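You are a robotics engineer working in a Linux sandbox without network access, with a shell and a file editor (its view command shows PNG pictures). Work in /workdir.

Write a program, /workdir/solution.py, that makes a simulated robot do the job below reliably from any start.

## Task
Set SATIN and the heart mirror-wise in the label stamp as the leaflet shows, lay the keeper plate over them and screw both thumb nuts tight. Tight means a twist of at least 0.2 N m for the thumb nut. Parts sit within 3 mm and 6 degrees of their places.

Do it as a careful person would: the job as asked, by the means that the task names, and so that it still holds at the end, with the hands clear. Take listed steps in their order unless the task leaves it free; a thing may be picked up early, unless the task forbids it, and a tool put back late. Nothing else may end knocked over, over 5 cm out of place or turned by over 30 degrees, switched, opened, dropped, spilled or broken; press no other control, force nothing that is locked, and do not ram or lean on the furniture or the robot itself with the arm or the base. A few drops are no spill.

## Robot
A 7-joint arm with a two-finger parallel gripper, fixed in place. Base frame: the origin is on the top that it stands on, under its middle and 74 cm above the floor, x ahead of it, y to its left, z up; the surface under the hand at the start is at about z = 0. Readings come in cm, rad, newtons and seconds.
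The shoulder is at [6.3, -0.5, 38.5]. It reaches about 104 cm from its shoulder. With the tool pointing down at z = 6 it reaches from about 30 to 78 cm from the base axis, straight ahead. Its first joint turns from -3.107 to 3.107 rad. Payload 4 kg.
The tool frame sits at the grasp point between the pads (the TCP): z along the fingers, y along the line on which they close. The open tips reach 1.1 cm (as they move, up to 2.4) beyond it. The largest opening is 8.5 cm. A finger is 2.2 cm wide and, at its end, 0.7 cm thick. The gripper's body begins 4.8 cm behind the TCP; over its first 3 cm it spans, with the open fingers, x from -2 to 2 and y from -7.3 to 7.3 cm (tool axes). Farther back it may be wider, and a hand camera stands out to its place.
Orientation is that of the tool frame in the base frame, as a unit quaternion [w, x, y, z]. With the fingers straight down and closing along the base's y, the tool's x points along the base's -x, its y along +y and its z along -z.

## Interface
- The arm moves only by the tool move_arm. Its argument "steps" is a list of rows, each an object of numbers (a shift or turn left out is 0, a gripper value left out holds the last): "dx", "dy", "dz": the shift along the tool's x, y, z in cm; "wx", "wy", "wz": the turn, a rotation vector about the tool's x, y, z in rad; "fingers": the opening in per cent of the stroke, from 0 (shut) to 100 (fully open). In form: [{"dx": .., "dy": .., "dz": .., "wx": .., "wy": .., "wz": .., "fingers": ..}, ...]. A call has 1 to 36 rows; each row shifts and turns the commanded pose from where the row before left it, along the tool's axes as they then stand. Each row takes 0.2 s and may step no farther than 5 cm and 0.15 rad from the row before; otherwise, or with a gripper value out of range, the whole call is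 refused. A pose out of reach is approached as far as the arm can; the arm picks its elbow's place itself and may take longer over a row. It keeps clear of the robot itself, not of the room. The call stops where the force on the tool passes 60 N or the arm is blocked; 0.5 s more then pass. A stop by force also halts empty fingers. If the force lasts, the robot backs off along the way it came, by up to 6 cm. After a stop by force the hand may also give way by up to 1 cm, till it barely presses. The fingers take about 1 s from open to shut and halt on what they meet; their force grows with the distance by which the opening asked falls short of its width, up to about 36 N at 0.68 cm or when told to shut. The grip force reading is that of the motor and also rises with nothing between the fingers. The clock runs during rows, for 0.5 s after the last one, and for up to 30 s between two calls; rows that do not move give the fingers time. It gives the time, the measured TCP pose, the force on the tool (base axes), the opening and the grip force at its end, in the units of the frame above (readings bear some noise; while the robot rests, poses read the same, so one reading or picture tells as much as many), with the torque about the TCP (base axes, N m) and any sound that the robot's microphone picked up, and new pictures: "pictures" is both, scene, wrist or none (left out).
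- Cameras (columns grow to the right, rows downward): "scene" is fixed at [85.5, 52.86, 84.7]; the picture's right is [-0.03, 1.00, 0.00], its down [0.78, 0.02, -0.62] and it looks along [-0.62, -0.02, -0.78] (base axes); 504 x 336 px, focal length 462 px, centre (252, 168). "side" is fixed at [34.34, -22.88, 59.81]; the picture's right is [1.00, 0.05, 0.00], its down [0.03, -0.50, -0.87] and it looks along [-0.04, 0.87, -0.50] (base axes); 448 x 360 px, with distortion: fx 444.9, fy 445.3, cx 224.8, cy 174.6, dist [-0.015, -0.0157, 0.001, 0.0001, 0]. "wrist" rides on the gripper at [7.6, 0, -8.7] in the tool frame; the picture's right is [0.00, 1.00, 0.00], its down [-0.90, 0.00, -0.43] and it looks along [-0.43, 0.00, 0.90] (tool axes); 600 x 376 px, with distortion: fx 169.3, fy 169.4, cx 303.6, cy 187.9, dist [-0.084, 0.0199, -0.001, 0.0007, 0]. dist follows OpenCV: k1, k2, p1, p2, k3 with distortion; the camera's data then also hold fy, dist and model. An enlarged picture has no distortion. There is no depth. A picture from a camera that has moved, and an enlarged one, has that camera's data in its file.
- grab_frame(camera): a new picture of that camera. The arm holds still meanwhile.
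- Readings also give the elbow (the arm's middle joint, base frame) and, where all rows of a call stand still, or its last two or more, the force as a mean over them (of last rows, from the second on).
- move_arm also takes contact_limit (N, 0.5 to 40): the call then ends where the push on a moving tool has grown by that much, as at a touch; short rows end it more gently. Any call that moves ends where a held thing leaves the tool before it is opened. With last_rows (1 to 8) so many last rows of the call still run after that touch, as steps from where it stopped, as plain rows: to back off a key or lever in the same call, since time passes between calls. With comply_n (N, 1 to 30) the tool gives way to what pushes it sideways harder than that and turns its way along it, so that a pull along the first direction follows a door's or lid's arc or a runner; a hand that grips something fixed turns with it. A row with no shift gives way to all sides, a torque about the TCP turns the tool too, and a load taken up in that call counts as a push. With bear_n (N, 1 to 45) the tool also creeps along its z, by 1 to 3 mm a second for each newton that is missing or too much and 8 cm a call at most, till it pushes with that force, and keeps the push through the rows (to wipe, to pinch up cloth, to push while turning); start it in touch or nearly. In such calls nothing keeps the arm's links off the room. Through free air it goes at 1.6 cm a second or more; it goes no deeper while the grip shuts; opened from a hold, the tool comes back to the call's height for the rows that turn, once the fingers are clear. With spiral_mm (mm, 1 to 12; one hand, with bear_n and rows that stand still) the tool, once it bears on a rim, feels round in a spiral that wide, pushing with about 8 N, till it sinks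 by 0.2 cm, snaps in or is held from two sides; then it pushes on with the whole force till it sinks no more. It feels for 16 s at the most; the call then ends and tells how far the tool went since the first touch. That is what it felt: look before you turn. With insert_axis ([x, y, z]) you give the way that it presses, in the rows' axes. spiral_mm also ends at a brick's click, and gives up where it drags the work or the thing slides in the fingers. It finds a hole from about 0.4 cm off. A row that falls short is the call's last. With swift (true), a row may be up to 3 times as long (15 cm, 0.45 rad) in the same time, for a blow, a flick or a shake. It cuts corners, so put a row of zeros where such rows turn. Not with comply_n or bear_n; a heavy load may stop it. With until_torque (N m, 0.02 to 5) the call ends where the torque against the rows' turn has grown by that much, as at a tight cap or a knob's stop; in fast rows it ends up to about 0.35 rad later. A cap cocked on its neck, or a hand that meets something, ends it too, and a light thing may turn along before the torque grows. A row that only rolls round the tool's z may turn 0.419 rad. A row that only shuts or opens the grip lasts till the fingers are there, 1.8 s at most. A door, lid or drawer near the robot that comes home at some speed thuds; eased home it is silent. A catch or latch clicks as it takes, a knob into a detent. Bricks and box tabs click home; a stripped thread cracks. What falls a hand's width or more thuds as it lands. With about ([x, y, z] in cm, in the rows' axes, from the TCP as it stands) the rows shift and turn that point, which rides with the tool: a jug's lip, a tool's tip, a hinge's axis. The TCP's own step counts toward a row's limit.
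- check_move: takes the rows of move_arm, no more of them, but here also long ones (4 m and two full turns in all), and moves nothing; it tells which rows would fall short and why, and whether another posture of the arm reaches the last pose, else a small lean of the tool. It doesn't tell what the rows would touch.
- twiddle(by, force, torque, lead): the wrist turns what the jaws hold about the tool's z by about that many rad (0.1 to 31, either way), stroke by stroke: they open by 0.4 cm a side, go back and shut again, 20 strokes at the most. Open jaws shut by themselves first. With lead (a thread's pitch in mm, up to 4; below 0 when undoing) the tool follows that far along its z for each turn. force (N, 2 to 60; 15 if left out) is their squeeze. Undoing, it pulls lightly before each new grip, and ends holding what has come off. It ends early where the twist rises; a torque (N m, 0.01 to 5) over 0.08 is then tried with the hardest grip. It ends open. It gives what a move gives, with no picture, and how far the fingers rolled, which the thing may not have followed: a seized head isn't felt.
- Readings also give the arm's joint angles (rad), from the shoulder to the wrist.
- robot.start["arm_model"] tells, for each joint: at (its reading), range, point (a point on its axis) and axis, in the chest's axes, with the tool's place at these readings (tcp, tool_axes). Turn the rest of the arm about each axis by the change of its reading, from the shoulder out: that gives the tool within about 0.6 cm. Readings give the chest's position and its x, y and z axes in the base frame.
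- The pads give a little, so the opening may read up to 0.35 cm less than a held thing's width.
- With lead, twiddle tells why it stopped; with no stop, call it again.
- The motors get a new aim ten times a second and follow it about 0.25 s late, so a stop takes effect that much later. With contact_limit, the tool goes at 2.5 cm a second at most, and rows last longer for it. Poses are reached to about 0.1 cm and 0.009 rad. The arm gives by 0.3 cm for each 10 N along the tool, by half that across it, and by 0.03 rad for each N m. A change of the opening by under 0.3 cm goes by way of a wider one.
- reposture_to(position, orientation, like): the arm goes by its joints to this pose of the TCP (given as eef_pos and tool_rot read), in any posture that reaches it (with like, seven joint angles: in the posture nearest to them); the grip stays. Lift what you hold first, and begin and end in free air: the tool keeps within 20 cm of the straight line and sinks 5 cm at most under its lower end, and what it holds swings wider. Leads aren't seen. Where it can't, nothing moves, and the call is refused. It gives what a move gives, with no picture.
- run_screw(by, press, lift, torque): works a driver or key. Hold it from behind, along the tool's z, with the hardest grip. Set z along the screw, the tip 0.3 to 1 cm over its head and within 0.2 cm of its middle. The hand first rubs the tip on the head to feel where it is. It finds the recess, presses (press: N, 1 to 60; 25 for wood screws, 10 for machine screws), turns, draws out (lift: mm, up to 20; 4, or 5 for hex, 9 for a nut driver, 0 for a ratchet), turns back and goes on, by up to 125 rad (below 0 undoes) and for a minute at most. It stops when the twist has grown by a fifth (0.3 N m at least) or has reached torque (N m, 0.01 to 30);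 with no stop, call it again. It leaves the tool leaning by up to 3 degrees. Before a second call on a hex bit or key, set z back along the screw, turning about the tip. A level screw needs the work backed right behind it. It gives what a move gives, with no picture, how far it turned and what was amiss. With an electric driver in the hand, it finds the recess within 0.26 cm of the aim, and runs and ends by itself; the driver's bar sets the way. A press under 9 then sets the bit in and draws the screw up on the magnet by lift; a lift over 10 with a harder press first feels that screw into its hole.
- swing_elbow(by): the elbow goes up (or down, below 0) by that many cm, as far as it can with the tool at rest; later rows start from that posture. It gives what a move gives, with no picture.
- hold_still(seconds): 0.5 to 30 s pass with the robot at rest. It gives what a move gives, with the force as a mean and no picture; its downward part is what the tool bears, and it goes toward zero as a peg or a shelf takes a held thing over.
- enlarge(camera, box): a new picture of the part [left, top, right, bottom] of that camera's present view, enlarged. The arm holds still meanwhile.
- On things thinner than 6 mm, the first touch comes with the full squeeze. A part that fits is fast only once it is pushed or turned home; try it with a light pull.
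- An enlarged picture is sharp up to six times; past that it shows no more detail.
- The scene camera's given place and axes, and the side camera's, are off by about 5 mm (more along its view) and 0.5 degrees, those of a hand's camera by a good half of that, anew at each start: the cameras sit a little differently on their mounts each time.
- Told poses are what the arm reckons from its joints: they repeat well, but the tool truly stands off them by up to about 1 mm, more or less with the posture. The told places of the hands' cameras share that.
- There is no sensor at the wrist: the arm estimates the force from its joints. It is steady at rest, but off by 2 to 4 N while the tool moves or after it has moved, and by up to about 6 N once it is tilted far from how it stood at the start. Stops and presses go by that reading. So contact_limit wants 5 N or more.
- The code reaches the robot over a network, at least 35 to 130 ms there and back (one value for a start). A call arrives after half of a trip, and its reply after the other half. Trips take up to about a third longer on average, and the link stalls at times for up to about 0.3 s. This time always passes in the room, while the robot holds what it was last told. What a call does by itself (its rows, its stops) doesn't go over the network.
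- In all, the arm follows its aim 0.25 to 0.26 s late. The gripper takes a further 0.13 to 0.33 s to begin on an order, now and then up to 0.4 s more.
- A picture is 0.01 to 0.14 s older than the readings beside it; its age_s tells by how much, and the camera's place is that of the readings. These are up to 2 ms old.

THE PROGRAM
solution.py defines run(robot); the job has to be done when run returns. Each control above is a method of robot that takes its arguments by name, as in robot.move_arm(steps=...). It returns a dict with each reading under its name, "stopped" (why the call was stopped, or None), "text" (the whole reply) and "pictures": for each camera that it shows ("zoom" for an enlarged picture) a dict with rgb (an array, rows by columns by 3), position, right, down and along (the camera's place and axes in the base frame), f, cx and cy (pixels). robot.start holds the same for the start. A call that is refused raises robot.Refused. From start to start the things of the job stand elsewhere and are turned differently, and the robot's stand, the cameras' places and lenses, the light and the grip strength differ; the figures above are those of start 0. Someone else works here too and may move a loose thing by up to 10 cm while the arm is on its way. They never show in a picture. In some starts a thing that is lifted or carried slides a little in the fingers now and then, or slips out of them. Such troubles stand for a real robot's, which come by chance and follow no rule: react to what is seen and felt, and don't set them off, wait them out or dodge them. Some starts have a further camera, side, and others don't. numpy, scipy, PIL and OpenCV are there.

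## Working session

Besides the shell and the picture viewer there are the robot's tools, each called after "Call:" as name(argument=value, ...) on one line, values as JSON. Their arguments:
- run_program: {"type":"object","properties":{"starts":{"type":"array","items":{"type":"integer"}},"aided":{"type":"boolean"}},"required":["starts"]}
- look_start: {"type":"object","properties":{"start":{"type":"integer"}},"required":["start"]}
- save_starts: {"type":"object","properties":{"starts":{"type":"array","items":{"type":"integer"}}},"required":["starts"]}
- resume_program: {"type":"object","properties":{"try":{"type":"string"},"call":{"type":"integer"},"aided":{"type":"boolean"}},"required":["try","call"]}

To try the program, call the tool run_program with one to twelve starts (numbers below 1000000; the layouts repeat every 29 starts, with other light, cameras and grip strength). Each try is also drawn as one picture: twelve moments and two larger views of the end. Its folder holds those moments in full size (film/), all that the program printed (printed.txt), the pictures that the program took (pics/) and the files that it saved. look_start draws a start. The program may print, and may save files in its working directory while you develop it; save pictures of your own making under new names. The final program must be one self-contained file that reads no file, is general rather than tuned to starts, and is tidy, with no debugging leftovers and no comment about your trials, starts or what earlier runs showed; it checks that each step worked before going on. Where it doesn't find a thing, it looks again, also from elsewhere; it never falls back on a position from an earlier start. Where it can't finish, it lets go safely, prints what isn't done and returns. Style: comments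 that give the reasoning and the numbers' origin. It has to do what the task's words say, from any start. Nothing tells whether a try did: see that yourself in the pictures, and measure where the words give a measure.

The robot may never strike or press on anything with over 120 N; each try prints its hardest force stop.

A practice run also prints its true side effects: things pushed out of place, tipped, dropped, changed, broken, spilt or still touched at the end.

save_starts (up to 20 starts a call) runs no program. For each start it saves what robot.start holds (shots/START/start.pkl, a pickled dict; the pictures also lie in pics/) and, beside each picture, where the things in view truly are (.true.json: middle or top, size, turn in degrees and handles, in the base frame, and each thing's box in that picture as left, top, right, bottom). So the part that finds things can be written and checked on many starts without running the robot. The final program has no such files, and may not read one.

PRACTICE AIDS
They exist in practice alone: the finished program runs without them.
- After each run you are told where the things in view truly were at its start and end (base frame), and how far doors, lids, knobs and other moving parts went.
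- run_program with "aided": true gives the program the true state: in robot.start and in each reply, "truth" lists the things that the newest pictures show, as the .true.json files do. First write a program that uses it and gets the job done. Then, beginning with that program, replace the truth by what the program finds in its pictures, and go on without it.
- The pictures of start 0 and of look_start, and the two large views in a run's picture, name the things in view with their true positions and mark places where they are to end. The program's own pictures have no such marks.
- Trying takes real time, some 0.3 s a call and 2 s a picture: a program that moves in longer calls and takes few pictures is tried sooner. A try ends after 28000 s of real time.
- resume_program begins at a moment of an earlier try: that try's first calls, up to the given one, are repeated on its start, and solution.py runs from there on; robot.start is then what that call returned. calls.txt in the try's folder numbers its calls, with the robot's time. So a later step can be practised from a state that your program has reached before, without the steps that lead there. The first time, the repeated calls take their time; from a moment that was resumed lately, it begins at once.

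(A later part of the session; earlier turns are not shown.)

```bash
cd /workdir; cat src/i_grips.py src/j_handling.py
```

```text
# ---------------------------------------------------------------- choosing grips

STAND_OFF = 6.5   # from this far back the camera sees a part whole, between the open fingers
NUT_GRIP = 0.75   # the fingertips' height on a nut: they stay 0.2 cm over the glyphs when it is down
EASY_RANGE = (36.0, 60.0)   # distances from the first axis at which the hand can take any roll and lean


class Grip:
    """A way to hold a part. In the part's frame: the line on which the pads close, the way the
    fingers point, and the point midway between their tips."""

    def __init__(self, closing, approach, tips, width, cost=0.0):
        self.closing, self.width, self.cost = closing, width, cost
        self.tool = pose(np.c_[np.cross(closing, approach), closing, approach], tips - tip_reach(width) * approach)


class Plan:
    """A grip, how to take it, and the pose to which the part then goes."""

    def __init__(self, grip, askew, opening, cost):
        self.grip, self.askew, self.opening, self.cost = grip, askew, opening, cost
        self.target = None

    def tool_at(self, part):
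        """A hand that comes askew turns the part into line as it closes."""
        about = pose(p=part.middle)
        return about @ turn(Z * self.askew) @ inv(about) @ part.pose @ self.grip.tool


def leaning_grips(kind, leans):
    """Grips round the middle of a part, with the hand leaning about the line of closing."""
    if kind is BLOCK:
        lines, depths = [(Y, BLOCK_DEPTH), (X, BLOCK_WIDTH)], (0.6, 0.25, -0.1, -0.45)
        anchors = [vec(x, 0, SHOULDER / 2) for x in (0, -0.55, 0.55)]
    elif kind is NUT:
        lines = [(rot(Z * a) @ Y, 2 * NUT_RADIUS) for a in np.arange(6) * np.pi / 6]
        anchors, depths = [Z * 1.0], (0.6, 0.25, -0.1)
    elif kind is KEEPER:
        lines, anchors, depths = [(Y, 2 * KEEPER_HALF[1])], [Z * -KEEPER_THICK / 2], (0.8, 0.45, 0.12, -0.15)
    else:
        lines, depths = [(Y, 2 * BASE_HALF[1])], (0.35, 0.0)
        anchors = [vec(x, 0, -BASE_THICK / 2) for x in (0, -1.5, 1.5)]
    grips = []
    for (line, width), side, lean, anchor in itertools.product(lines, (1, -1), leans, anchors):
        approach = rot(line * lean) @ -Z
        # A grip may be set off from the middle along the pads, but not across them.
        for rank, depth in enumerate(depths if anchor @ line == 0 else ()):
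            cost = 0.12 * rank ** 2 + 0.5 * abs(anchor[0])
            grips.append(Grip(side * line, approach, anchor + depth * approach, width, cost))
    return grips


def seating_options(part, seat):
    """Pairs of a grip and the seats that the part may take with it."""
    if part.kind is KEEPER:
        return [(grip, [seat, seat @ HALF_TURN]) for grip in leaning_grips(KEEPER, np.arange(-6, 7) * 0.12)]
    if part.kind is NUT:
        turns = [turn(Z * a) for a in np.arange(12) * np.pi / 6]
        return [(Grip(T[:3, 1], -Z, Z * NUT_GRIP, 2 * NUT_RADIUS), [seat @ T for T in turns]) for T in turns]
    # The fingertips stay 0.2 cm over the rails. A finger is wider than a block, so it is set
    # off to the side where the row is still empty.
    ways = [np.eye(4), HALF_TURN] if part.glyph in SAME_UPSIDE_DOWN else [np.eye(4)]
    return [(Grip(side * Y, -Z, apply(way, (-0.55, 0, RAIL_TOP + 0.23)), BLOCK_DEPTH), [seat @ way])
            for way in ways for side in (1, -1)]


class Planner:
    """Chooses grips that the arm reaches and that keep the hand clear of everything else."""

    def __init__(self, bench):
        self.bench, self.arm = bench, bench.arm

    def picking(self, part, grip, askew, others):
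        """The plan for taking this grip, or None."""
        bench, arm = self.bench, self.arm
        plan = Plan(grip, askew, None, grip.cost + 6 * askew ** 2 + (askew != 0))
        T = plan.tool_at(part)
        way = [T @ shift(z=-back) for back in (0, 0.7, 1.5, 2.5, 4, STAND_OFF)]
        if T[2, 2] > -0.4 or not all(arm.reaches(P) for P in (T, way[-1], shift(z=5) @ T)):
            return None
        if bench.room([T], grip.width, others) < 0.1:
            return None
        for spare, cost in ((1.4 + 3 * abs(askew), 0.0), (0.7 + 2.5 * abs(askew), 0.3)):
            plan.opening = min(grip.width + spare, FULL_OPENING)
            room = bench.room(way, plan.opening, others + part.solids)
            if room > 0.1:
                plan.cost += cost + arm.strain(T) + 2 * max(0.3 - room, 0)
                return plan
        return None

    def placing(self, grip, target, others):
        """The cost of setting a part down at a pose with this grip; infinite if it can't be."""
        bench, arm = self.bench, self.arm
        T = target @ grip.tool
        way = [T, shift(z=1.5) @ T, shift(z=3) @ T, shift(z=5.5) @ T]
        if T[2, 2] > -0.4 or not (arm.reaches(T) and arm.reaches(way[-1])):
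            return np.inf
        clear = all(bench.room(way, width, others) > 0.08 for width in (grip.width, min(grip.width + 1, FULL_OPENING)))
        return arm.strain(T) if clear else np.inf

    def cheapest(self, part, options, askews=(0.0,)):
        """The best plan among pairs of a grip and a function that lists its targets with their costs."""
        others = self.bench.furniture() + self.bench.solids(without=[part])
        plans = [(self.picking(part, grip, askew, others), targets) for grip, targets in options for askew in askews]
        best, best_cost = None, np.inf
        for plan, targets in sorted((item for item in plans if item[0]), key=lambda item: item[0].cost):
            if plan.cost >= best_cost:
                break
            for extra, target in targets(plan.grip):
                if plan.cost + extra + self.arm.strain(target @ plan.grip.tool) < best_cost:
                    cost = plan.cost + extra + self.placing(plan.grip, target, others)
                    if cost < best_cost:
                        best, best_cost, plan.target = plan, cost, target
        return best

    def to_seat(self, part, seat):
        """A plan that takes the part straight to its seat in the holder, or None."""
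        holder = self.bench.holder.pose
        return self.cheapest(part, [(grip, lambda _, seats=seats: [(0, holder @ seat) for seat in seats])
                                    for grip, seats in seating_options(part, seat)]) if part.upright else None

    def free_spots(self, part):
        """A few places on the board, in easy reach and with room all round, near the part first."""
        bench = self.bench
        size = np.linalg.norm(part.kind.hull[:, :2], axis=1).max()
        grid = np.mgrid[-36:37:1.5, -29:LEAFLET_FOOT - 5 - size:1.5].reshape(2, -1).T
        spots = apply(bench.board, np.c_[grid, np.zeros(len(grid))])
        spots = spots[on_board(bench.board, spots, size + 2)]
        room = distance_to(bench.solids(without=[part]) + bench.rests, spots + Z) - size
        radius = self.arm.radius(spots)
        marks = (np.minimum(room, 6) - 0.02 * np.linalg.norm(spots - part.middle, axis=1)
                 - 0.5 * np.abs(radius - np.clip(radius, *EASY_RANGE)))
        chosen = []
        for i in np.argsort(-marks):
            if len(chosen) < 3 and room[i] > 0.8 and all(np.linalg.norm(spots[i] - spot) > 8 for spot in chosen):
                chosen.append(spots[i])
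        return chosen

    def resting_targets(self, part, grip, spots):
        """Poses at which a part held by this grip can be left at the spots, with their costs.
        Up to 0.35 rad from upright a block or nut drops onto its foot (it tips at 0.53). One that
        can't be stood up in one go is laid on its side, where the next grip is easier."""
        tilts = [(0.0, 0.0)]
        if part.kind in (BLOCK, NUT):
            tilts += [(side * tilt, cost) for side in (1, -1)
                      for tilt, cost in ((0.18, 0.5), (0.35, 1.5), (np.pi / 2, 6))]
        targets = []
        for (tilt, cost), (rank, spot) in itertools.product(tilts, enumerate(spots)):
            attitude = rot(grip.closing * tilt)
            tool = attitude @ grip.tool[:3, :3]
            if tool[2, 2] > -0.4:
                continue
            for yaw in np.arange(12) * np.pi / 6:
                R = rot(Z * yaw) @ attitude
                x, y, _ = spot - R @ part.kind.middle
                targets.append((cost + 0.3 * rank, pose(R, (x, y, BOARD_TOP - (part.kind.hull @ R[2]).min()))))
        return targets

    def to_free_spot(self, part):
        """A plan that takes the part to where it can be gripped anew, or None."""
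        spots = self.free_spots(part)
        leans = np.arange(-6, 7) * 0.175 if part.upright else np.arange(-18, 18) * 0.175
        options = [(grip, lambda grip: self.resting_targets(part, grip, spots))
                   for grip in leaning_grips(part.kind, leans)]
        return self.cheapest(part, options) or self.cheapest(part, options, (-0.45, -0.22, 0.22, 0.45))

    def place_to_leave(self, part, grip):
        """Where the part in the hand is most easily put down, or None."""
        others = self.bench.furniture() + self.bench.solids()
        targets = [(extra + self.placing(grip, target, others), target)
                   for extra, target in self.resting_targets(part, grip, self.free_spots(part))]
        cost, target = min(targets, key=lambda item: item[0], default=(np.inf, None))
        return target if cost < np.inf else None

    def workable(self, T, margin):
        """Whether a holder at this pose lies on the board with both studs where the hand, pointing
        straight down, reaches them and can turn all the way round without meeting the leaflet."""
        board = self.bench.board
        studs = apply(T, [(-STUD_X, 0, 0), (STUD_X, 0, 0)])
        radius = self.arm.radius(studs)
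        return (on_board(board, apply(T, HOLDER.hull[:8]), margin - 1.2).all()
                and radius.min() > 28 + margin and radius.max() < 70 - margin
                and apply(inv(board), studs)[:, 1].max() < LEAFLET_FOOT - 4.5 - margin)

    def to_workplace(self):
        """A plan that moves the holder as little as it takes to make it workable, or None."""
        bench, holder = self.bench, self.bench.holder
        others = bench.solids(without=[holder]) + bench.rests
        grid = np.mgrid[-9:9.1:1.0, -3.5:3.6:1.75].reshape(2, -1).T
        footprint = np.c_[grid, np.zeros(len(grid))]
        moves = sorted(itertools.product(range(-24, 25), range(-24, 25), np.arange(-4, 5) * 0.2),
                       key=lambda m: np.hypot(m[0], m[1]) + 8 * abs(m[2]))
        targets = []
        for dx, dy, spin in moves:
            T = flat(*(holder.pose[:2, 3] + (dx, dy)), BOARD_TOP + HOLDER.rest, yaw_of(holder.pose) + spin)
            if self.workable(T, 1.5) and distance_to(others, apply(T, footprint)).min() > 2.2:
                targets.append((0.05 * len(targets), T))
                if len(targets) == 12:
                    break
        grips = leaning_grips(HOLDER, np.arange(-4, 5) * 0.15)
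        return self.cheapest(holder, [(grip, lambda _: targets) for grip in grips])


# ---------------------------------------------------------------- taking up and putting down

class Handler:
    """Takes parts up and puts them down, and checks each time that it worked."""

    def __init__(self, bench, planner):
        self.bench, self.arm, self.planner = bench, bench.arm, planner
        self.grip = None         # the grip on the held part
        self.taken_from = None   # and the pose at which it lay

    def confirm(self, part):
        """A last look at a part before the hand closes in on it."""
        bench = self.bench
        view = bench.picture(part.middle, part.kind.frame)
        # One picture tells little of a tumbled part's depth and tilt, so these are held.
        spread = LEVEL if abs(part.pose[2, 2]) > 0.9995 else vec(0.06, 0.06, 0.06, 0.02, 0.02, 0.02)
        T, mark = fit_level(part.shape, part.pose, view, 1.0, bench.solids(without=[part]), spread)
        # Bright steel may mirror the board and lose its outline from one side. So if the search
        # has found the part again right where this look missed it before, the search is believed.
        found_again = part.missed_at is not None and gap(part.missed_at, part.pose) < 0.5
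        if mark > STILL_THERE and gap(part.pose, T) < 0.5:
            part.pose = T
            bench.place_holder(bench.holder.pose)
        elif not found_again:
            part.sure, part.missed_at = False, part.pose
            raise Mishap(f"the {part} doesn't show where it was")

    def pick(self, part, plan):
        bench, arm = self.bench, self.arm
        bench.go(plan.tool_at(part) @ shift(z=-STAND_OFF), plan.opening)
        self.confirm(part)
        T = plan.tool_at(part)
        arm.follow([T @ shift(z=-4)])
        touched = arm.feel_to(T) and gap(arm.tool, T) > 0.25
        if not touched:
            arm.settle(T, vec(0.1, 0.1, 0.1, 0.02, 0.02, 0.02), tries=2)
            arm.grip(0)
        # The pads give, so the opening reads up to 0.35 cm under the true width.
        if touched or not -0.4 < arm.width - plan.grip.width < 0.25:
            bench.doubt(part.middle, 8)
            arm.failed.append(T)
            arm.grip(plan.opening)
            arm.follow([T @ shift(z=-STAND_OFF)])
            raise Mishap(f"the fingers {'met something on the way to' if touched else 'missed'} the {part}")
        # The pads have centred the part between them and turned it parallel to them.
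        slid = (inv(arm.tool) @ T)[:3, 3] * (1, 0, 1)
        bench.hold(part, pose(p=slid) @ inv(plan.grip.tool))
        self.grip, self.taken_from, part.missed_at = plan.grip, part.pose, None
        arm.rise(1.5 if part.kind is HOLDER else 4.5)
        bench.check_hold()

    def measure_grip(self):
        """Sees how the part lies in the hand, where it can only slide and turn along the pads.
        Returns the picture, or None if the part doesn't show as it should."""
        bench, part = self.bench, self.bench.held
        view = self.arm.picture(part.middle, part.kind.frame)
        shape, T = part.kind.shape, view.tool @ bench.in_hand
        line = np.abs(self.grip.closing)
        firm = np.r_[0.1 + 0.05 * line, 0.012 + 0.02 * line]
        loose = np.r_[0.5 - 0.35 * line, 0.012 + 0.15 * line]
        kept = fit(shape, snap(shape, T, view, 0.25), [view], firm, prior=T)
        slid = snap(shape, T, view, 1.0, [self.grip.closing * a for a in np.arange(-5, 6) * 0.07])
        slid = fit(shape, slid, [view], loose, (0.25, 0.2, 0.15, 0.1, 0.06, 0.04, 0.03))
        # A freer fit always finds a little more support, so it has to win clearly.
        marks = support(shape, kept, [view]), support(shape, slid, [view]) - 0.07
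        if max(marks) < 0.35:
            return None
        part.pose = kept if marks[0] >= marks[1] else slid
        bench.in_hand = inv(view.tool) @ part.pose
        view.screens += part.solids
        return view

    def let_go(self):
        self.bench.held = None
        self.arm.grip(min(self.grip.width + 1, FULL_OPENING))

    def put_down(self, target):
        """Lowers the held part onto the board and leaves it there, to be looked at anew."""
        bench, arm, part = self.bench, self.arm, self.bench.held
        bench.go(shift(z=1.5 if part.kind is HOLDER else 3.5) @ target @ inv(bench.in_hand))
        if part.kind is not HOLDER:
            self.measure_grip()
        T = target @ inv(bench.in_hand)
        if arm.feel_to(shift(z=1) @ T) and arm.tool[2, 3] > T[2, 3] + 2:
            bench.doubt(target[:3, 3], 12)
            raise Mishap(f"something lies where the {part} was to go")
        arm.feel_to(shift(z=-0.25) @ T, 0.2)
        bench.check_hold()
        self.let_go()
        part.pose, part.sure = target, False
        arm.rise(5.5)

    def bring_in(self, part):
        """Sets a part upright on a free spot, or at least where the next grip can do that."""
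        plan = self.planner.to_free_spot(part)
        if plan is None:
            self.bench.doubt(part.middle, 8)
            raise Mishap(f"the {part} lies where the hand can't take it")
        self.pick(part, plan)
        self.put_down(plan.target)

    def empty_hand(self):
        """Puts the held part on a free spot or, for want of one, back where it lay."""
        target = self.planner.place_to_leave(self.bench.held, self.grip)
        self.put_down(self.taken_from if target is None else target)
```

```bash
cd /workdir; cat src/k_job.py
```

```text
# ---------------------------------------------------------------- the job

KEEPER_SEAT = shift(z=SHOULDER + KEEPER_THICK)
NUT_SEATS = [shift(x, 0, SHOULDER + KEEPER_THICK) for x in (STUD_X, -STUD_X)]
# The slot is 0.24 cm longer than the row, so each block is within 0.12 cm of its place even
# with the whole row pushed up to the right end.
BLOCK_SEATS = [shift(x=SLOT_HALF[0] - 0.02 - BLOCK_WIDTH * (k + 0.5)) for k in range(len(WORD))]
THREAD_PITCH = 0.125   # as on any 8 mm stud
LEAD = THREAD_PITCH / (2 * np.pi)
THREAD_START = 0.75    # a nut slips over the stud's plain tip and meets the thread this far over its seat
NEARLY_DOWN = 0.2      # a nut's height is felt to within about this much, as the arm gives
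SNUG = 0.3             # N m: half as much again as asked, since the torque is only an estimate
STROKE = 0.2           # rad: half way from a nut's flats to its corners, as far as the pads drive it well
PATIENCE = 24          # steps in a row that may bring the job no further
ROUND_NUT = Grip(Y, -Z, Z * NUT_GRIP, 2 * NUT_RADIUS)
ON_HOLDER = vec(0.5, 0.5, 0.1, 0.005, 0.005, 0.1)   # how far the holder may be from where it was last seen


class Job:
    def __init__(self, robot):
        self.arm = Arm(robot)
        self.bench = Bench(self.arm)
        self.search = Search(self.bench)
        self.planner = Planner(self.bench)
        self.handler = Handler(self.bench, self.planner)
        self.unchecked = False   # whether what is built in has to be looked at again
        self.flaw = None         # what the last such look found wrong under the nuts

    # ---- bringing a part to its seat

    def see_holder(self, point):
        """Measures the holder anew from where the hand is, in a picture round the point."""
        bench = self.bench
        view = bench.picture(point, 9)
        T, mark = fit_level(bench.holder.shape, bench.holder.pose, view, 0.8, spread=ON_HOLDER)
        if mark < STILL_THERE:
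            bench.holder.sure = False
            raise Mishap("the holder is no longer where it was")
        bench.place_holder(T)
        return view

    def sight(self):
        """Measures the held part and the holder from one camera pose, so that the errors of the
        camera and of the arm drop out of their relative pose."""
        bench = self.bench
        close = self.handler.measure_grip()
        if close is None:
            self.arm.failed.append(self.arm.tool)
            raise Mishap(f"the {bench.held} doesn't show in the fingers as it should")
        wide = self.see_holder(0.4 * bench.held.middle + 0.6 * bench.holder.pose[:3, 3])
        bench.place_holder(fit(bench.holder.shape, bench.holder.pose, [wide, close],
                               vec(0.1, 0.1, 0.1, 0.003, 0.003, 0.01), (0.06, 0.04, 0.03)))

    def tool_for(self, seat, offset=(0, 0, 0)):
        """The tool pose that puts the held part at an offset, in the holder's axes, from a seat."""
        return self.bench.holder.pose @ shift(*offset) @ seat @ inv(self.bench.in_hand)

    def height_over(self, seat):
        return (inv(self.bench.holder.pose) @ self.arm.tool @ self.bench.in_hand)[2, 3] - seat[2, 3]

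    def line_up(self, seat, offsets):
        """Carries the held part to each of the offsets from its seat and takes a sight there."""
        bench, arm = self.bench, self.arm
        for i, offset in enumerate(offsets):
            if i == 0:
                bench.go(self.tool_for(seat, offset))
            else:
                arm.follow([self.tool_for(seat, (*offset[:2], self.height_over(seat)))])
                bench.check_hold()
                touched = arm.feel_to(self.tool_for(seat, offset))
                bench.check_hold()
                if touched:
                    raise Mishap(f"the {bench.held} met something on its way down")
            self.sight()
            T = self.tool_for(seat)
            # The pads are soft, so they may graze what stands beside the seat.
            if not arm.reaches(T) or bench.room([T], self.handler.grip.width, bench.solids()) < -0.1:
                raise Mishap(f"the {bench.held} has slid too far in the fingers")

    def lower(self, seat, along, rim, within):
        """Lowers the held part into its seat, whose rim is that high, until it lands.
        If it lands on the rim, it feels round for the way in."""
        bench, arm = self.bench, self.arm
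        arm.settle(self.tool_for(seat, (along, 0, rim + 0.2)), within)
        for spiral_mm in (2, 3, None):
            arm.feel_to(shift(z=-0.3 - self.height_over(seat)) @ arm.aim, 0.15)
            bench.check_hold()
            # The height reads up to 0.3 too much; what a part can catch on is 0.55 up or more.
            if self.height_over(seat) < 0.42:
                return
            if spiral_mm:
                arm.feel_in(8, spiral_mm)
        raise Mishap(f"the {bench.held} doesn't go into its place")

    def leave(self, seat):
        """Lets go of the part in its seat and lifts the hand clear."""
        part = self.bench.held
        self.handler.let_go()
        self.bench.seat(part, seat)
        self.arm.rise(5.5)

    def set_block(self, seat, last):
        arm = self.arm
        # A block enters clear of its neighbour and then slides up to it, which closes the row.
        # The last one has only the row's play to enter in.
        along = -0.1 if last else -0.35
        self.line_up(seat, [(-0.4, 0, STUD_TOP + 1.4), (-0.4, 0, RAIL_TOP + 0.3)])
        self.lower(seat, along, RAIL_TOP, vec(0.05, 0.025, 0.1, 0.02, 0.02, 0.012))
        if not last:
            height = self.height_over(seat) + 0.08
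            arm.follow([self.tool_for(seat, (along, 0, height))])
            arm.feel_to(self.tool_for(seat, (0.1, 0, height)), 0.1)
        self.leave(seat)

    def lay_keeper(self, seat):
        bench, rim = self.bench, STUD_TOP - SHOULDER
        # Right over the holder the plate hides it, so the sights are taken from beside it.
        others = bench.furniture() + bench.solids()
        poses = {y: self.tool_for(seat, (0, y, rim + 1.2)) for y in (-5, 5)}
        y = max(poses, key=lambda y: self.arm.reaches(poses[y]) + 0.01 * bench.room([poses[y]], FULL_OPENING, others))
        self.line_up(seat, [(0, y, rim + 1.2), (0, 0.8 * y, rim + 0.6)])
        self.arm.follow([self.tool_for(seat, (0, 0, rim + 0.6))])
        bench.check_hold()
        self.lower(seat, 0, rim, vec(0.04, 0.04, 0.1, 0.02, 0.02, 0.005))
        self.leave(seat)

    def put_nut_on(self, seat):
        seat = shift(z=THREAD_START) @ seat
        rim = STUD_TOP - seat[2, 3]
        self.line_up(seat, [(0, 0, rim + 2.5), (0, 0, rim + 0.4)])
        self.lower(seat, 0, rim, vec(0.03, 0.03, 0.1, 0.02, 0.02, 0.1))
        self.leave(seat)

    def build_in(self, part, seat):
        """Takes a part to its seat if one grip can do that; else it brings the part within reach."""
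        plan = self.planner.to_seat(part, seat)
        if plan is None:
            self.handler.bring_in(part)
            return
        last = seat is BLOCK_SEATS[-1]
        seat = inv(self.bench.holder.pose) @ plan.target   # turned as the grip will take it
        self.handler.pick(part, plan)
        if part.kind is BLOCK:
            self.set_block(seat, last)
        elif part.kind is KEEPER:
            self.lay_keeper(seat)
        else:
            self.put_nut_on(seat)
        self.unchecked = part.kind is not NUT

    # ---- checking what is built in

    def screens_for(self, part):
        """What may hide a part that is built in: the other such parts and the rails."""
        bench = self.bench
        return moved_boxes(bench.holder.pose, HOLDER.shape.boxes[1:]) + [
            solid for other in bench.parts if other.seat is not None and other is not part for solid in other.solids]

    def sits_right(self, part, view):
        """Whether a view shows a block or the keeper plate in its seat, and a block's glyph as it should be."""
        screens = self.screens_for(part)
        T, mark = fit_level(part.shape, part.pose, view, 0.5, screens, vec(0.3, 0.3, 0.1, 0.03, 0.03, 0.1))
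        off = np.abs(twist_between(part.pose, T))
        if part.kind is BLOCK:
            glyph, read, match = read_glyph(T, view)
            if match > 0.8 and (glyph != part.glyph or (read[:3, 1] @ T[:3, 1] < 0 and glyph not in SAME_UPSIDE_DOWN)):
                return False
        # The task allows 0.3 cm and 0.1 rad; along the slot the row's play comes on top of that.
        tilt = 0.08 if part.kind is BLOCK else 0.03
        return mark > STILL_THERE and np.all(off < (0.35, 0.22, 0.3, 0.08, tilt, 0.08))

    def check_seats(self):
        """Looks at the row, or at the keeper plate once that is on. What doesn't sit right as seen
        from either side counts as loose again, and so does all that was set after it."""
        bench = self.bench
        row = sorted((part for part in bench.of(BLOCK) if part.seat is not None), key=lambda part: -part.seat[0, 3])
        suspects = [part for part in bench.of(KEEPER) if part.seat is not None] or row
        inward = bench.holder.pose[:3, 1] * np.sign(-bench.holder.pose[:3, 1] @ bench.board[:3, 1])
        for side in (inward, -inward, bench.holder.pose[:3, 0]):
            if suspects and bench.go_to_look(bench.holder.middle, 18, Z + 0.4 * side):
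                view = self.see_holder(bench.holder.middle)
                if suspects[0].kind is BLOCK:
                    view = bench.picture(np.mean([part.middle for part in suspects], 0), 2 + 0.7 * len(row))
                suspects = [part for part in suspects if not self.sits_right(part, view)]
        self.unchecked, self.flaw = False, None
        if suspects and any(nut.seat is not None for nut in bench.of(NUT)):
            self.flaw = "the keeper plate doesn't lie flat on the row"
        elif suspects:
            for part in row[row.index(suspects[0]):] if suspects[0] in row else suspects:
                bench.seat(part, None)
                part.sure = False
            raise Mishap(f"the {suspects[0]} doesn't sit right")

    # ---- the nuts

    def note_gap(self, nut, height):
        self.bench.seat(nut, shift(z=NUT_SEATS[0][2, 3] + height - nut.seat[2, 3]) @ nut.seat)

    def over_nut(self, nut, grip):
        """The tool pose for a grip on a nut, right on its stud's axis, with about the present roll."""
        poses = [flat(*nut.pose[:3, 3], a) @ grip.tool for a in np.arange(24) * np.pi / 12]
        return min(poses, key=lambda T: abs(self.arm.polar(T)[5] - np.clip(self.arm.roll, -2, 2)))

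    def feel_gap(self, nut):
        """How far a nut stands over its seat, felt with the shut fingers on its top."""
        arm = self.arm
        self.note_gap(nut, 0)
        T = self.over_nut(nut, Grip(Y, -Z, Z * NUT_HEIGHT, 0))
        arm.grip(0)
        arm.follow([shift(z=THREAD_START + 0.8) @ T])
        arm.feel_to(shift(z=-0.6) @ T, 0.15)
        height = arm.tool[2, 3] - T[2, 3]
        arm.rise(0.8)
        return height

    def see_nut(self, nut):
        self.bench.go(shift(z=5.5) @ self.over_nut(nut, ROUND_NUT))
        self.see_holder(self.bench.holder.middle)

    def straddle(self, nut):
        """Lowers the open fingers round a nut."""
        arm = self.arm
        T = self.over_nut(nut, ROUND_NUT)
        arm.grip(ROUND_NUT.width + 1)
        if arm.feel_to(T) and gap(arm.tool, T) > 0.25:
            self.bench.holder.sure = False
            raise Mishap("the fingers met something on the way to the thumb nut")
        arm.settle(T, vec(0.04, 0.04, 0.08, 0.015, 0.015, 0.1))

    def spin_nut(self, nut):
        """Takes a nut anew and turns it on by a few strokes. The plate rests on the blocks, between
        the studs, so a nut that got ahead of the other would lever the plate's far end up."""
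        arm = self.arm
        self.see_nut(nut)
        height = self.feel_gap(nut)
        if not nut.spun and height < NEARLY_DOWN + 0.08:
            self.bench.seat(nut, None)
            nut.sure = False
            raise Mishap("the thumb nut hasn't met the thread of its stud")
        self.note_gap(nut, height)
        self.straddle(nut)
        # Long turns (14 rad fill one call) bring it to near the plate; then short ones, gripping hard.
        near = height < NEARLY_DOWN + 0.1
        by = 5.0 if near else min((height - NEARLY_DOWN) / LEAD, 14.0)
        why = arm.take(arm.robot.twiddle(by=float(by), force=60 if near else 15, torque=SNUG, lead=10 * THREAD_PITCH))
        rolled = abs(arm.reply["fingers rolled"])
        height -= rolled * LEAD
        self.note_gap(nut, height)
        nut.spun += rolled
        # A weak grip may slip short of the torque; the thread's length then tells that the nut is down.
        ended = "rose to the torque" in (why or "") or nut.spun * LEAD > 1.2 * THREAD_START
        nut.down = ended and height < NEARLY_DOWN + 0.1
        arm.rise(5.5)

    def regrip(self, T, roll, opening=0):
        """Takes the nut anew at a roll from the tool pose T, or at the like one that is nearest to T."""
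        self.arm.grip(ROUND_NUT.width + 0.6)
        self.arm.follow([T @ pose(rot(Z * ((roll + FLAT / 2) % FLAT - FLAT / 2)))])
        self.arm.grip(opening)

    def off_flats(self):
        """By how much the fingers are rolled off a pair of the nut's flats, as told by their opening."""
        if abs(self.arm.width - ROUND_NUT.width) > 0.4:
            self.arm.grip(ROUND_NUT.width + 1)
            self.bench.holder.sure = False
            raise Mishap("the thumb nut isn't between the fingers")
        return max(FLAT / 2 - np.arccos(min(self.arm.width / ROUND_NUT.width, 1)), 0)

    def find_flats(self, T):
        """The roll from T at which the pads lie on two flats: the trough of the opening's ripple over
        five grips. They are light ones, so as not to undo the nut."""
        ripple = 0
        for roll in np.arange(-2, 3) * FLAT / 5:
            self.regrip(T, roll, ROUND_NUT.width - 0.35)
            ripple -= self.arm.width * np.exp(2j * np.pi * roll / FLAT)
        return np.angle(ripple) * FLAT / (2 * np.pi)

    def draw_up(self, nut):
        """Tightens a nut until it no longer follows the hardest grip. While it is still pressing the
        plate flat, it resists a quick turn but gives way to a slow one, so the strokes are slow.
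        Each starts on the flats, where the squeeze itself acts on a lever of 1 cm: even a grip of
        only 20 N gives 0.2 N m there, and the pads' friction adds about half as much again."""
        arm = self.arm
        self.note_gap(nut, 0)
        self.see_nut(nut)
        self.straddle(nut)
        T = arm.aim
        flats = first = farthest = self.find_flats(T)
        in_vain = 0
        for _ in range(30):
            self.regrip(T, flats)
            arm.wring(STROKE, 25)
            flats += STROKE - self.off_flats()
            # The opening reads in steps of 0.04 cm, or 0.05 rad, so a small gain takes some strokes to show.
            farthest, in_vain = (flats, 0) if flats > farthest + 0.05 else (farthest, in_vain + 1)
            if in_vain == 5:
                break
        # The pads creep a little in a slow stroke, so a brisk one gives the last of the torque.
        self.regrip(T, flats)
        arm.wring(STROKE, 4)
        arm.grip(ROUND_NUT.width + 1)
        arm.rise(5.5)
        if farthest - first > STROKE:   # the plate has sunk, so the other nut may have come loose
            for other in self.bench.of(NUT):
                other.tight = False
        nut.tight = in_vain == 5

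    def move_holder(self):
        plan = self.planner.to_workplace()
        if plan is None:
            self.bench.holder.sure = False
            raise Mishap("the holder can't be brought to where it can be worked on")
        self.handler.pick(self.bench.holder, plan)
        self.handler.put_down(plan.target)

    # ---- the order of things

    def steps_left(self):
        """What is still to do, in the leaflet's order."""
        seated = [part for part in self.bench.parts if part.seat is not None]
        nuts = [part for part in seated if part.kind is NUT]
        left = [f"set the {glyph} block" for glyph in WORD if all(part.glyph != glyph for part in seated)]
        left += ["lay the keeper plate"] * all(part.kind is not KEEPER for part in seated)
        left += ["put a thumb nut on"] * (len(NUT_SEATS) - len(nuts))
        left += ["spin a thumb nut down"] * (len(NUT_SEATS) - sum(nut.down for nut in nuts))
        return left + ["screw a thumb nut tight"] * (len(NUT_SEATS) - sum(nut.tight for nut in nuts))

    def next_part(self):
        """The part to build in next and its seat. While the wanted letter hasn't been read on
        any block, it is a block that lies down."""
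        bench = self.bench
        loose = {kind: [part for part in bench.of(kind) if part.seat is None] for kind in (BLOCK, KEEPER, NUT)}
        if loose[BLOCK]:
            k = len(WORD) - len(loose[BLOCK])
            blocks = [part for glyph in (WORD[k], None) for part in loose[BLOCK] if part.glyph == glyph]
            if not blocks:
                raise Stuck(f"there is no {WORD[k]} block")
            return blocks[0], BLOCK_SEATS[k]
        if loose[KEEPER]:
            return loose[KEEPER][0], KEEPER_SEAT
        taken = [part.seat for part in bench.of(NUT) if part.seat is not None]
        return loose[NUT][0], next(seat for seat in NUT_SEATS if all(gap(seat, other) > 5 for other in taken))

    def in_the_way(self):
        """Loose parts that lie on the holder, the one farthest from the row's start first."""
        holder = self.bench.holder
        places = {part: apply(inv(holder.pose), part.middle) for part in self.bench.parts
                  if part.seat is None and part is not holder}
        return sorted((part for part, place in places.items() if np.all(np.abs(place[:2]) < BASE_HALF)),
                      key=lambda part: places[part][0])

    def holder_is_ready(self):
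        """An empty holder has to lie well; one that is partly filled is only moved if it must be."""
        T = self.bench.holder.pose
        if any(part.seat is not None for part in self.bench.parts):
            return self.planner.workable(T, -1)
        return self.planner.workable(T, 0) and T[2, 2] > np.cos(0.012)

    def step(self):
        """Does the next thing that the state of the bench calls for."""
        bench = self.bench
        astray = [part for part in bench.parts if not part.sure]
        nuts = [nut for nut in bench.of(NUT) if nut.seat is not None]
        if bench.board is None:
            self.search.find_board()
        elif astray:
            self.unchecked |= astray[0].kind is HOLDER
            self.search.locate(astray[0])
        elif any(self.search.missing(kind) for kind in WANTED):
            self.search.survey()
        elif bench.held is not None:
            self.handler.empty_hand()
        elif self.in_the_way():
            self.handler.bring_in(self.in_the_way()[0])
        elif not self.holder_is_ready():
            self.move_holder()
        elif self.unchecked:
            self.check_seats()
        elif len(nuts) < len(NUT_SEATS):
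            self.build_in(*self.next_part())
        elif not all(nut.down for nut in nuts):
            self.spin_nut(min(nuts, key=lambda nut: (nut.down, nut.spun > 0, -nut.seat[2, 3])))
        else:
            self.draw_up(min(nuts, key=lambda nut: (nut.tight, gap(nut.pose, self.arm.tool))))
            self.unchecked = not self.steps_left()

    def back_off(self):
        """Lifts the hand out from among the parts."""
        if self.arm.tool[2, 3] < 10:
            self.arm.rise(5)
        self.bench.check_hold()

    def do(self):
        fewest, idle, mishap = np.inf, 0, None
        while self.steps_left() or self.unchecked:
            if len(self.steps_left()) < fewest:
                fewest, idle = len(self.steps_left()), 0
            # Looking for parts doesn't count: each mishap may put several of them in doubt.
            idle += mishap is not None or all(part.sure for part in self.bench.parts)
            if idle > PATIENCE:
                raise Stuck(mishap or "the job gets no further")
            try:
                if mishap is not None:
                    self.back_off()
                mishap = None
                self.step()
            except (Mishap, self.arm.robot.Refused, np.linalg.LinAlgError) as trouble:
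                print(f"Trying again: {trouble}.")
                mishap = trouble

    def withdraw(self):
        """Leaves the hand empty, open and clear of everything."""
        bench, arm = self.bench, self.arm
        try:
            if bench.held is not None:
                self.back_off()
                self.handler.empty_hand()
        except (Mishap, arm.robot.Refused):
            if bench.held is not None:
                arm.feel_to(shift(z=-arm.tool[2, 3]) @ arm.aim, 0.3)
                self.handler.let_go()
        arm.rise(max(16 - arm.tool[2, 3], 0))
        arm.grip(FULL_OPENING)


def run(robot):
    job = Job(robot)
    try:
        job.do()
        outcome = f"Not right: {job.flaw}." if job.flaw else (
            "Done: SATIN and the heart are set, the keeper plate is on and both thumb nuts are tight.")
    except Exception as trouble:  # whatever ends the job, the hand still has to let go and get clear
        outcome = f"Stopped: {trouble}. Not done: {', '.join(job.steps_left()) or 'the last check'}."
    job.withdraw()
    print(outcome)
```

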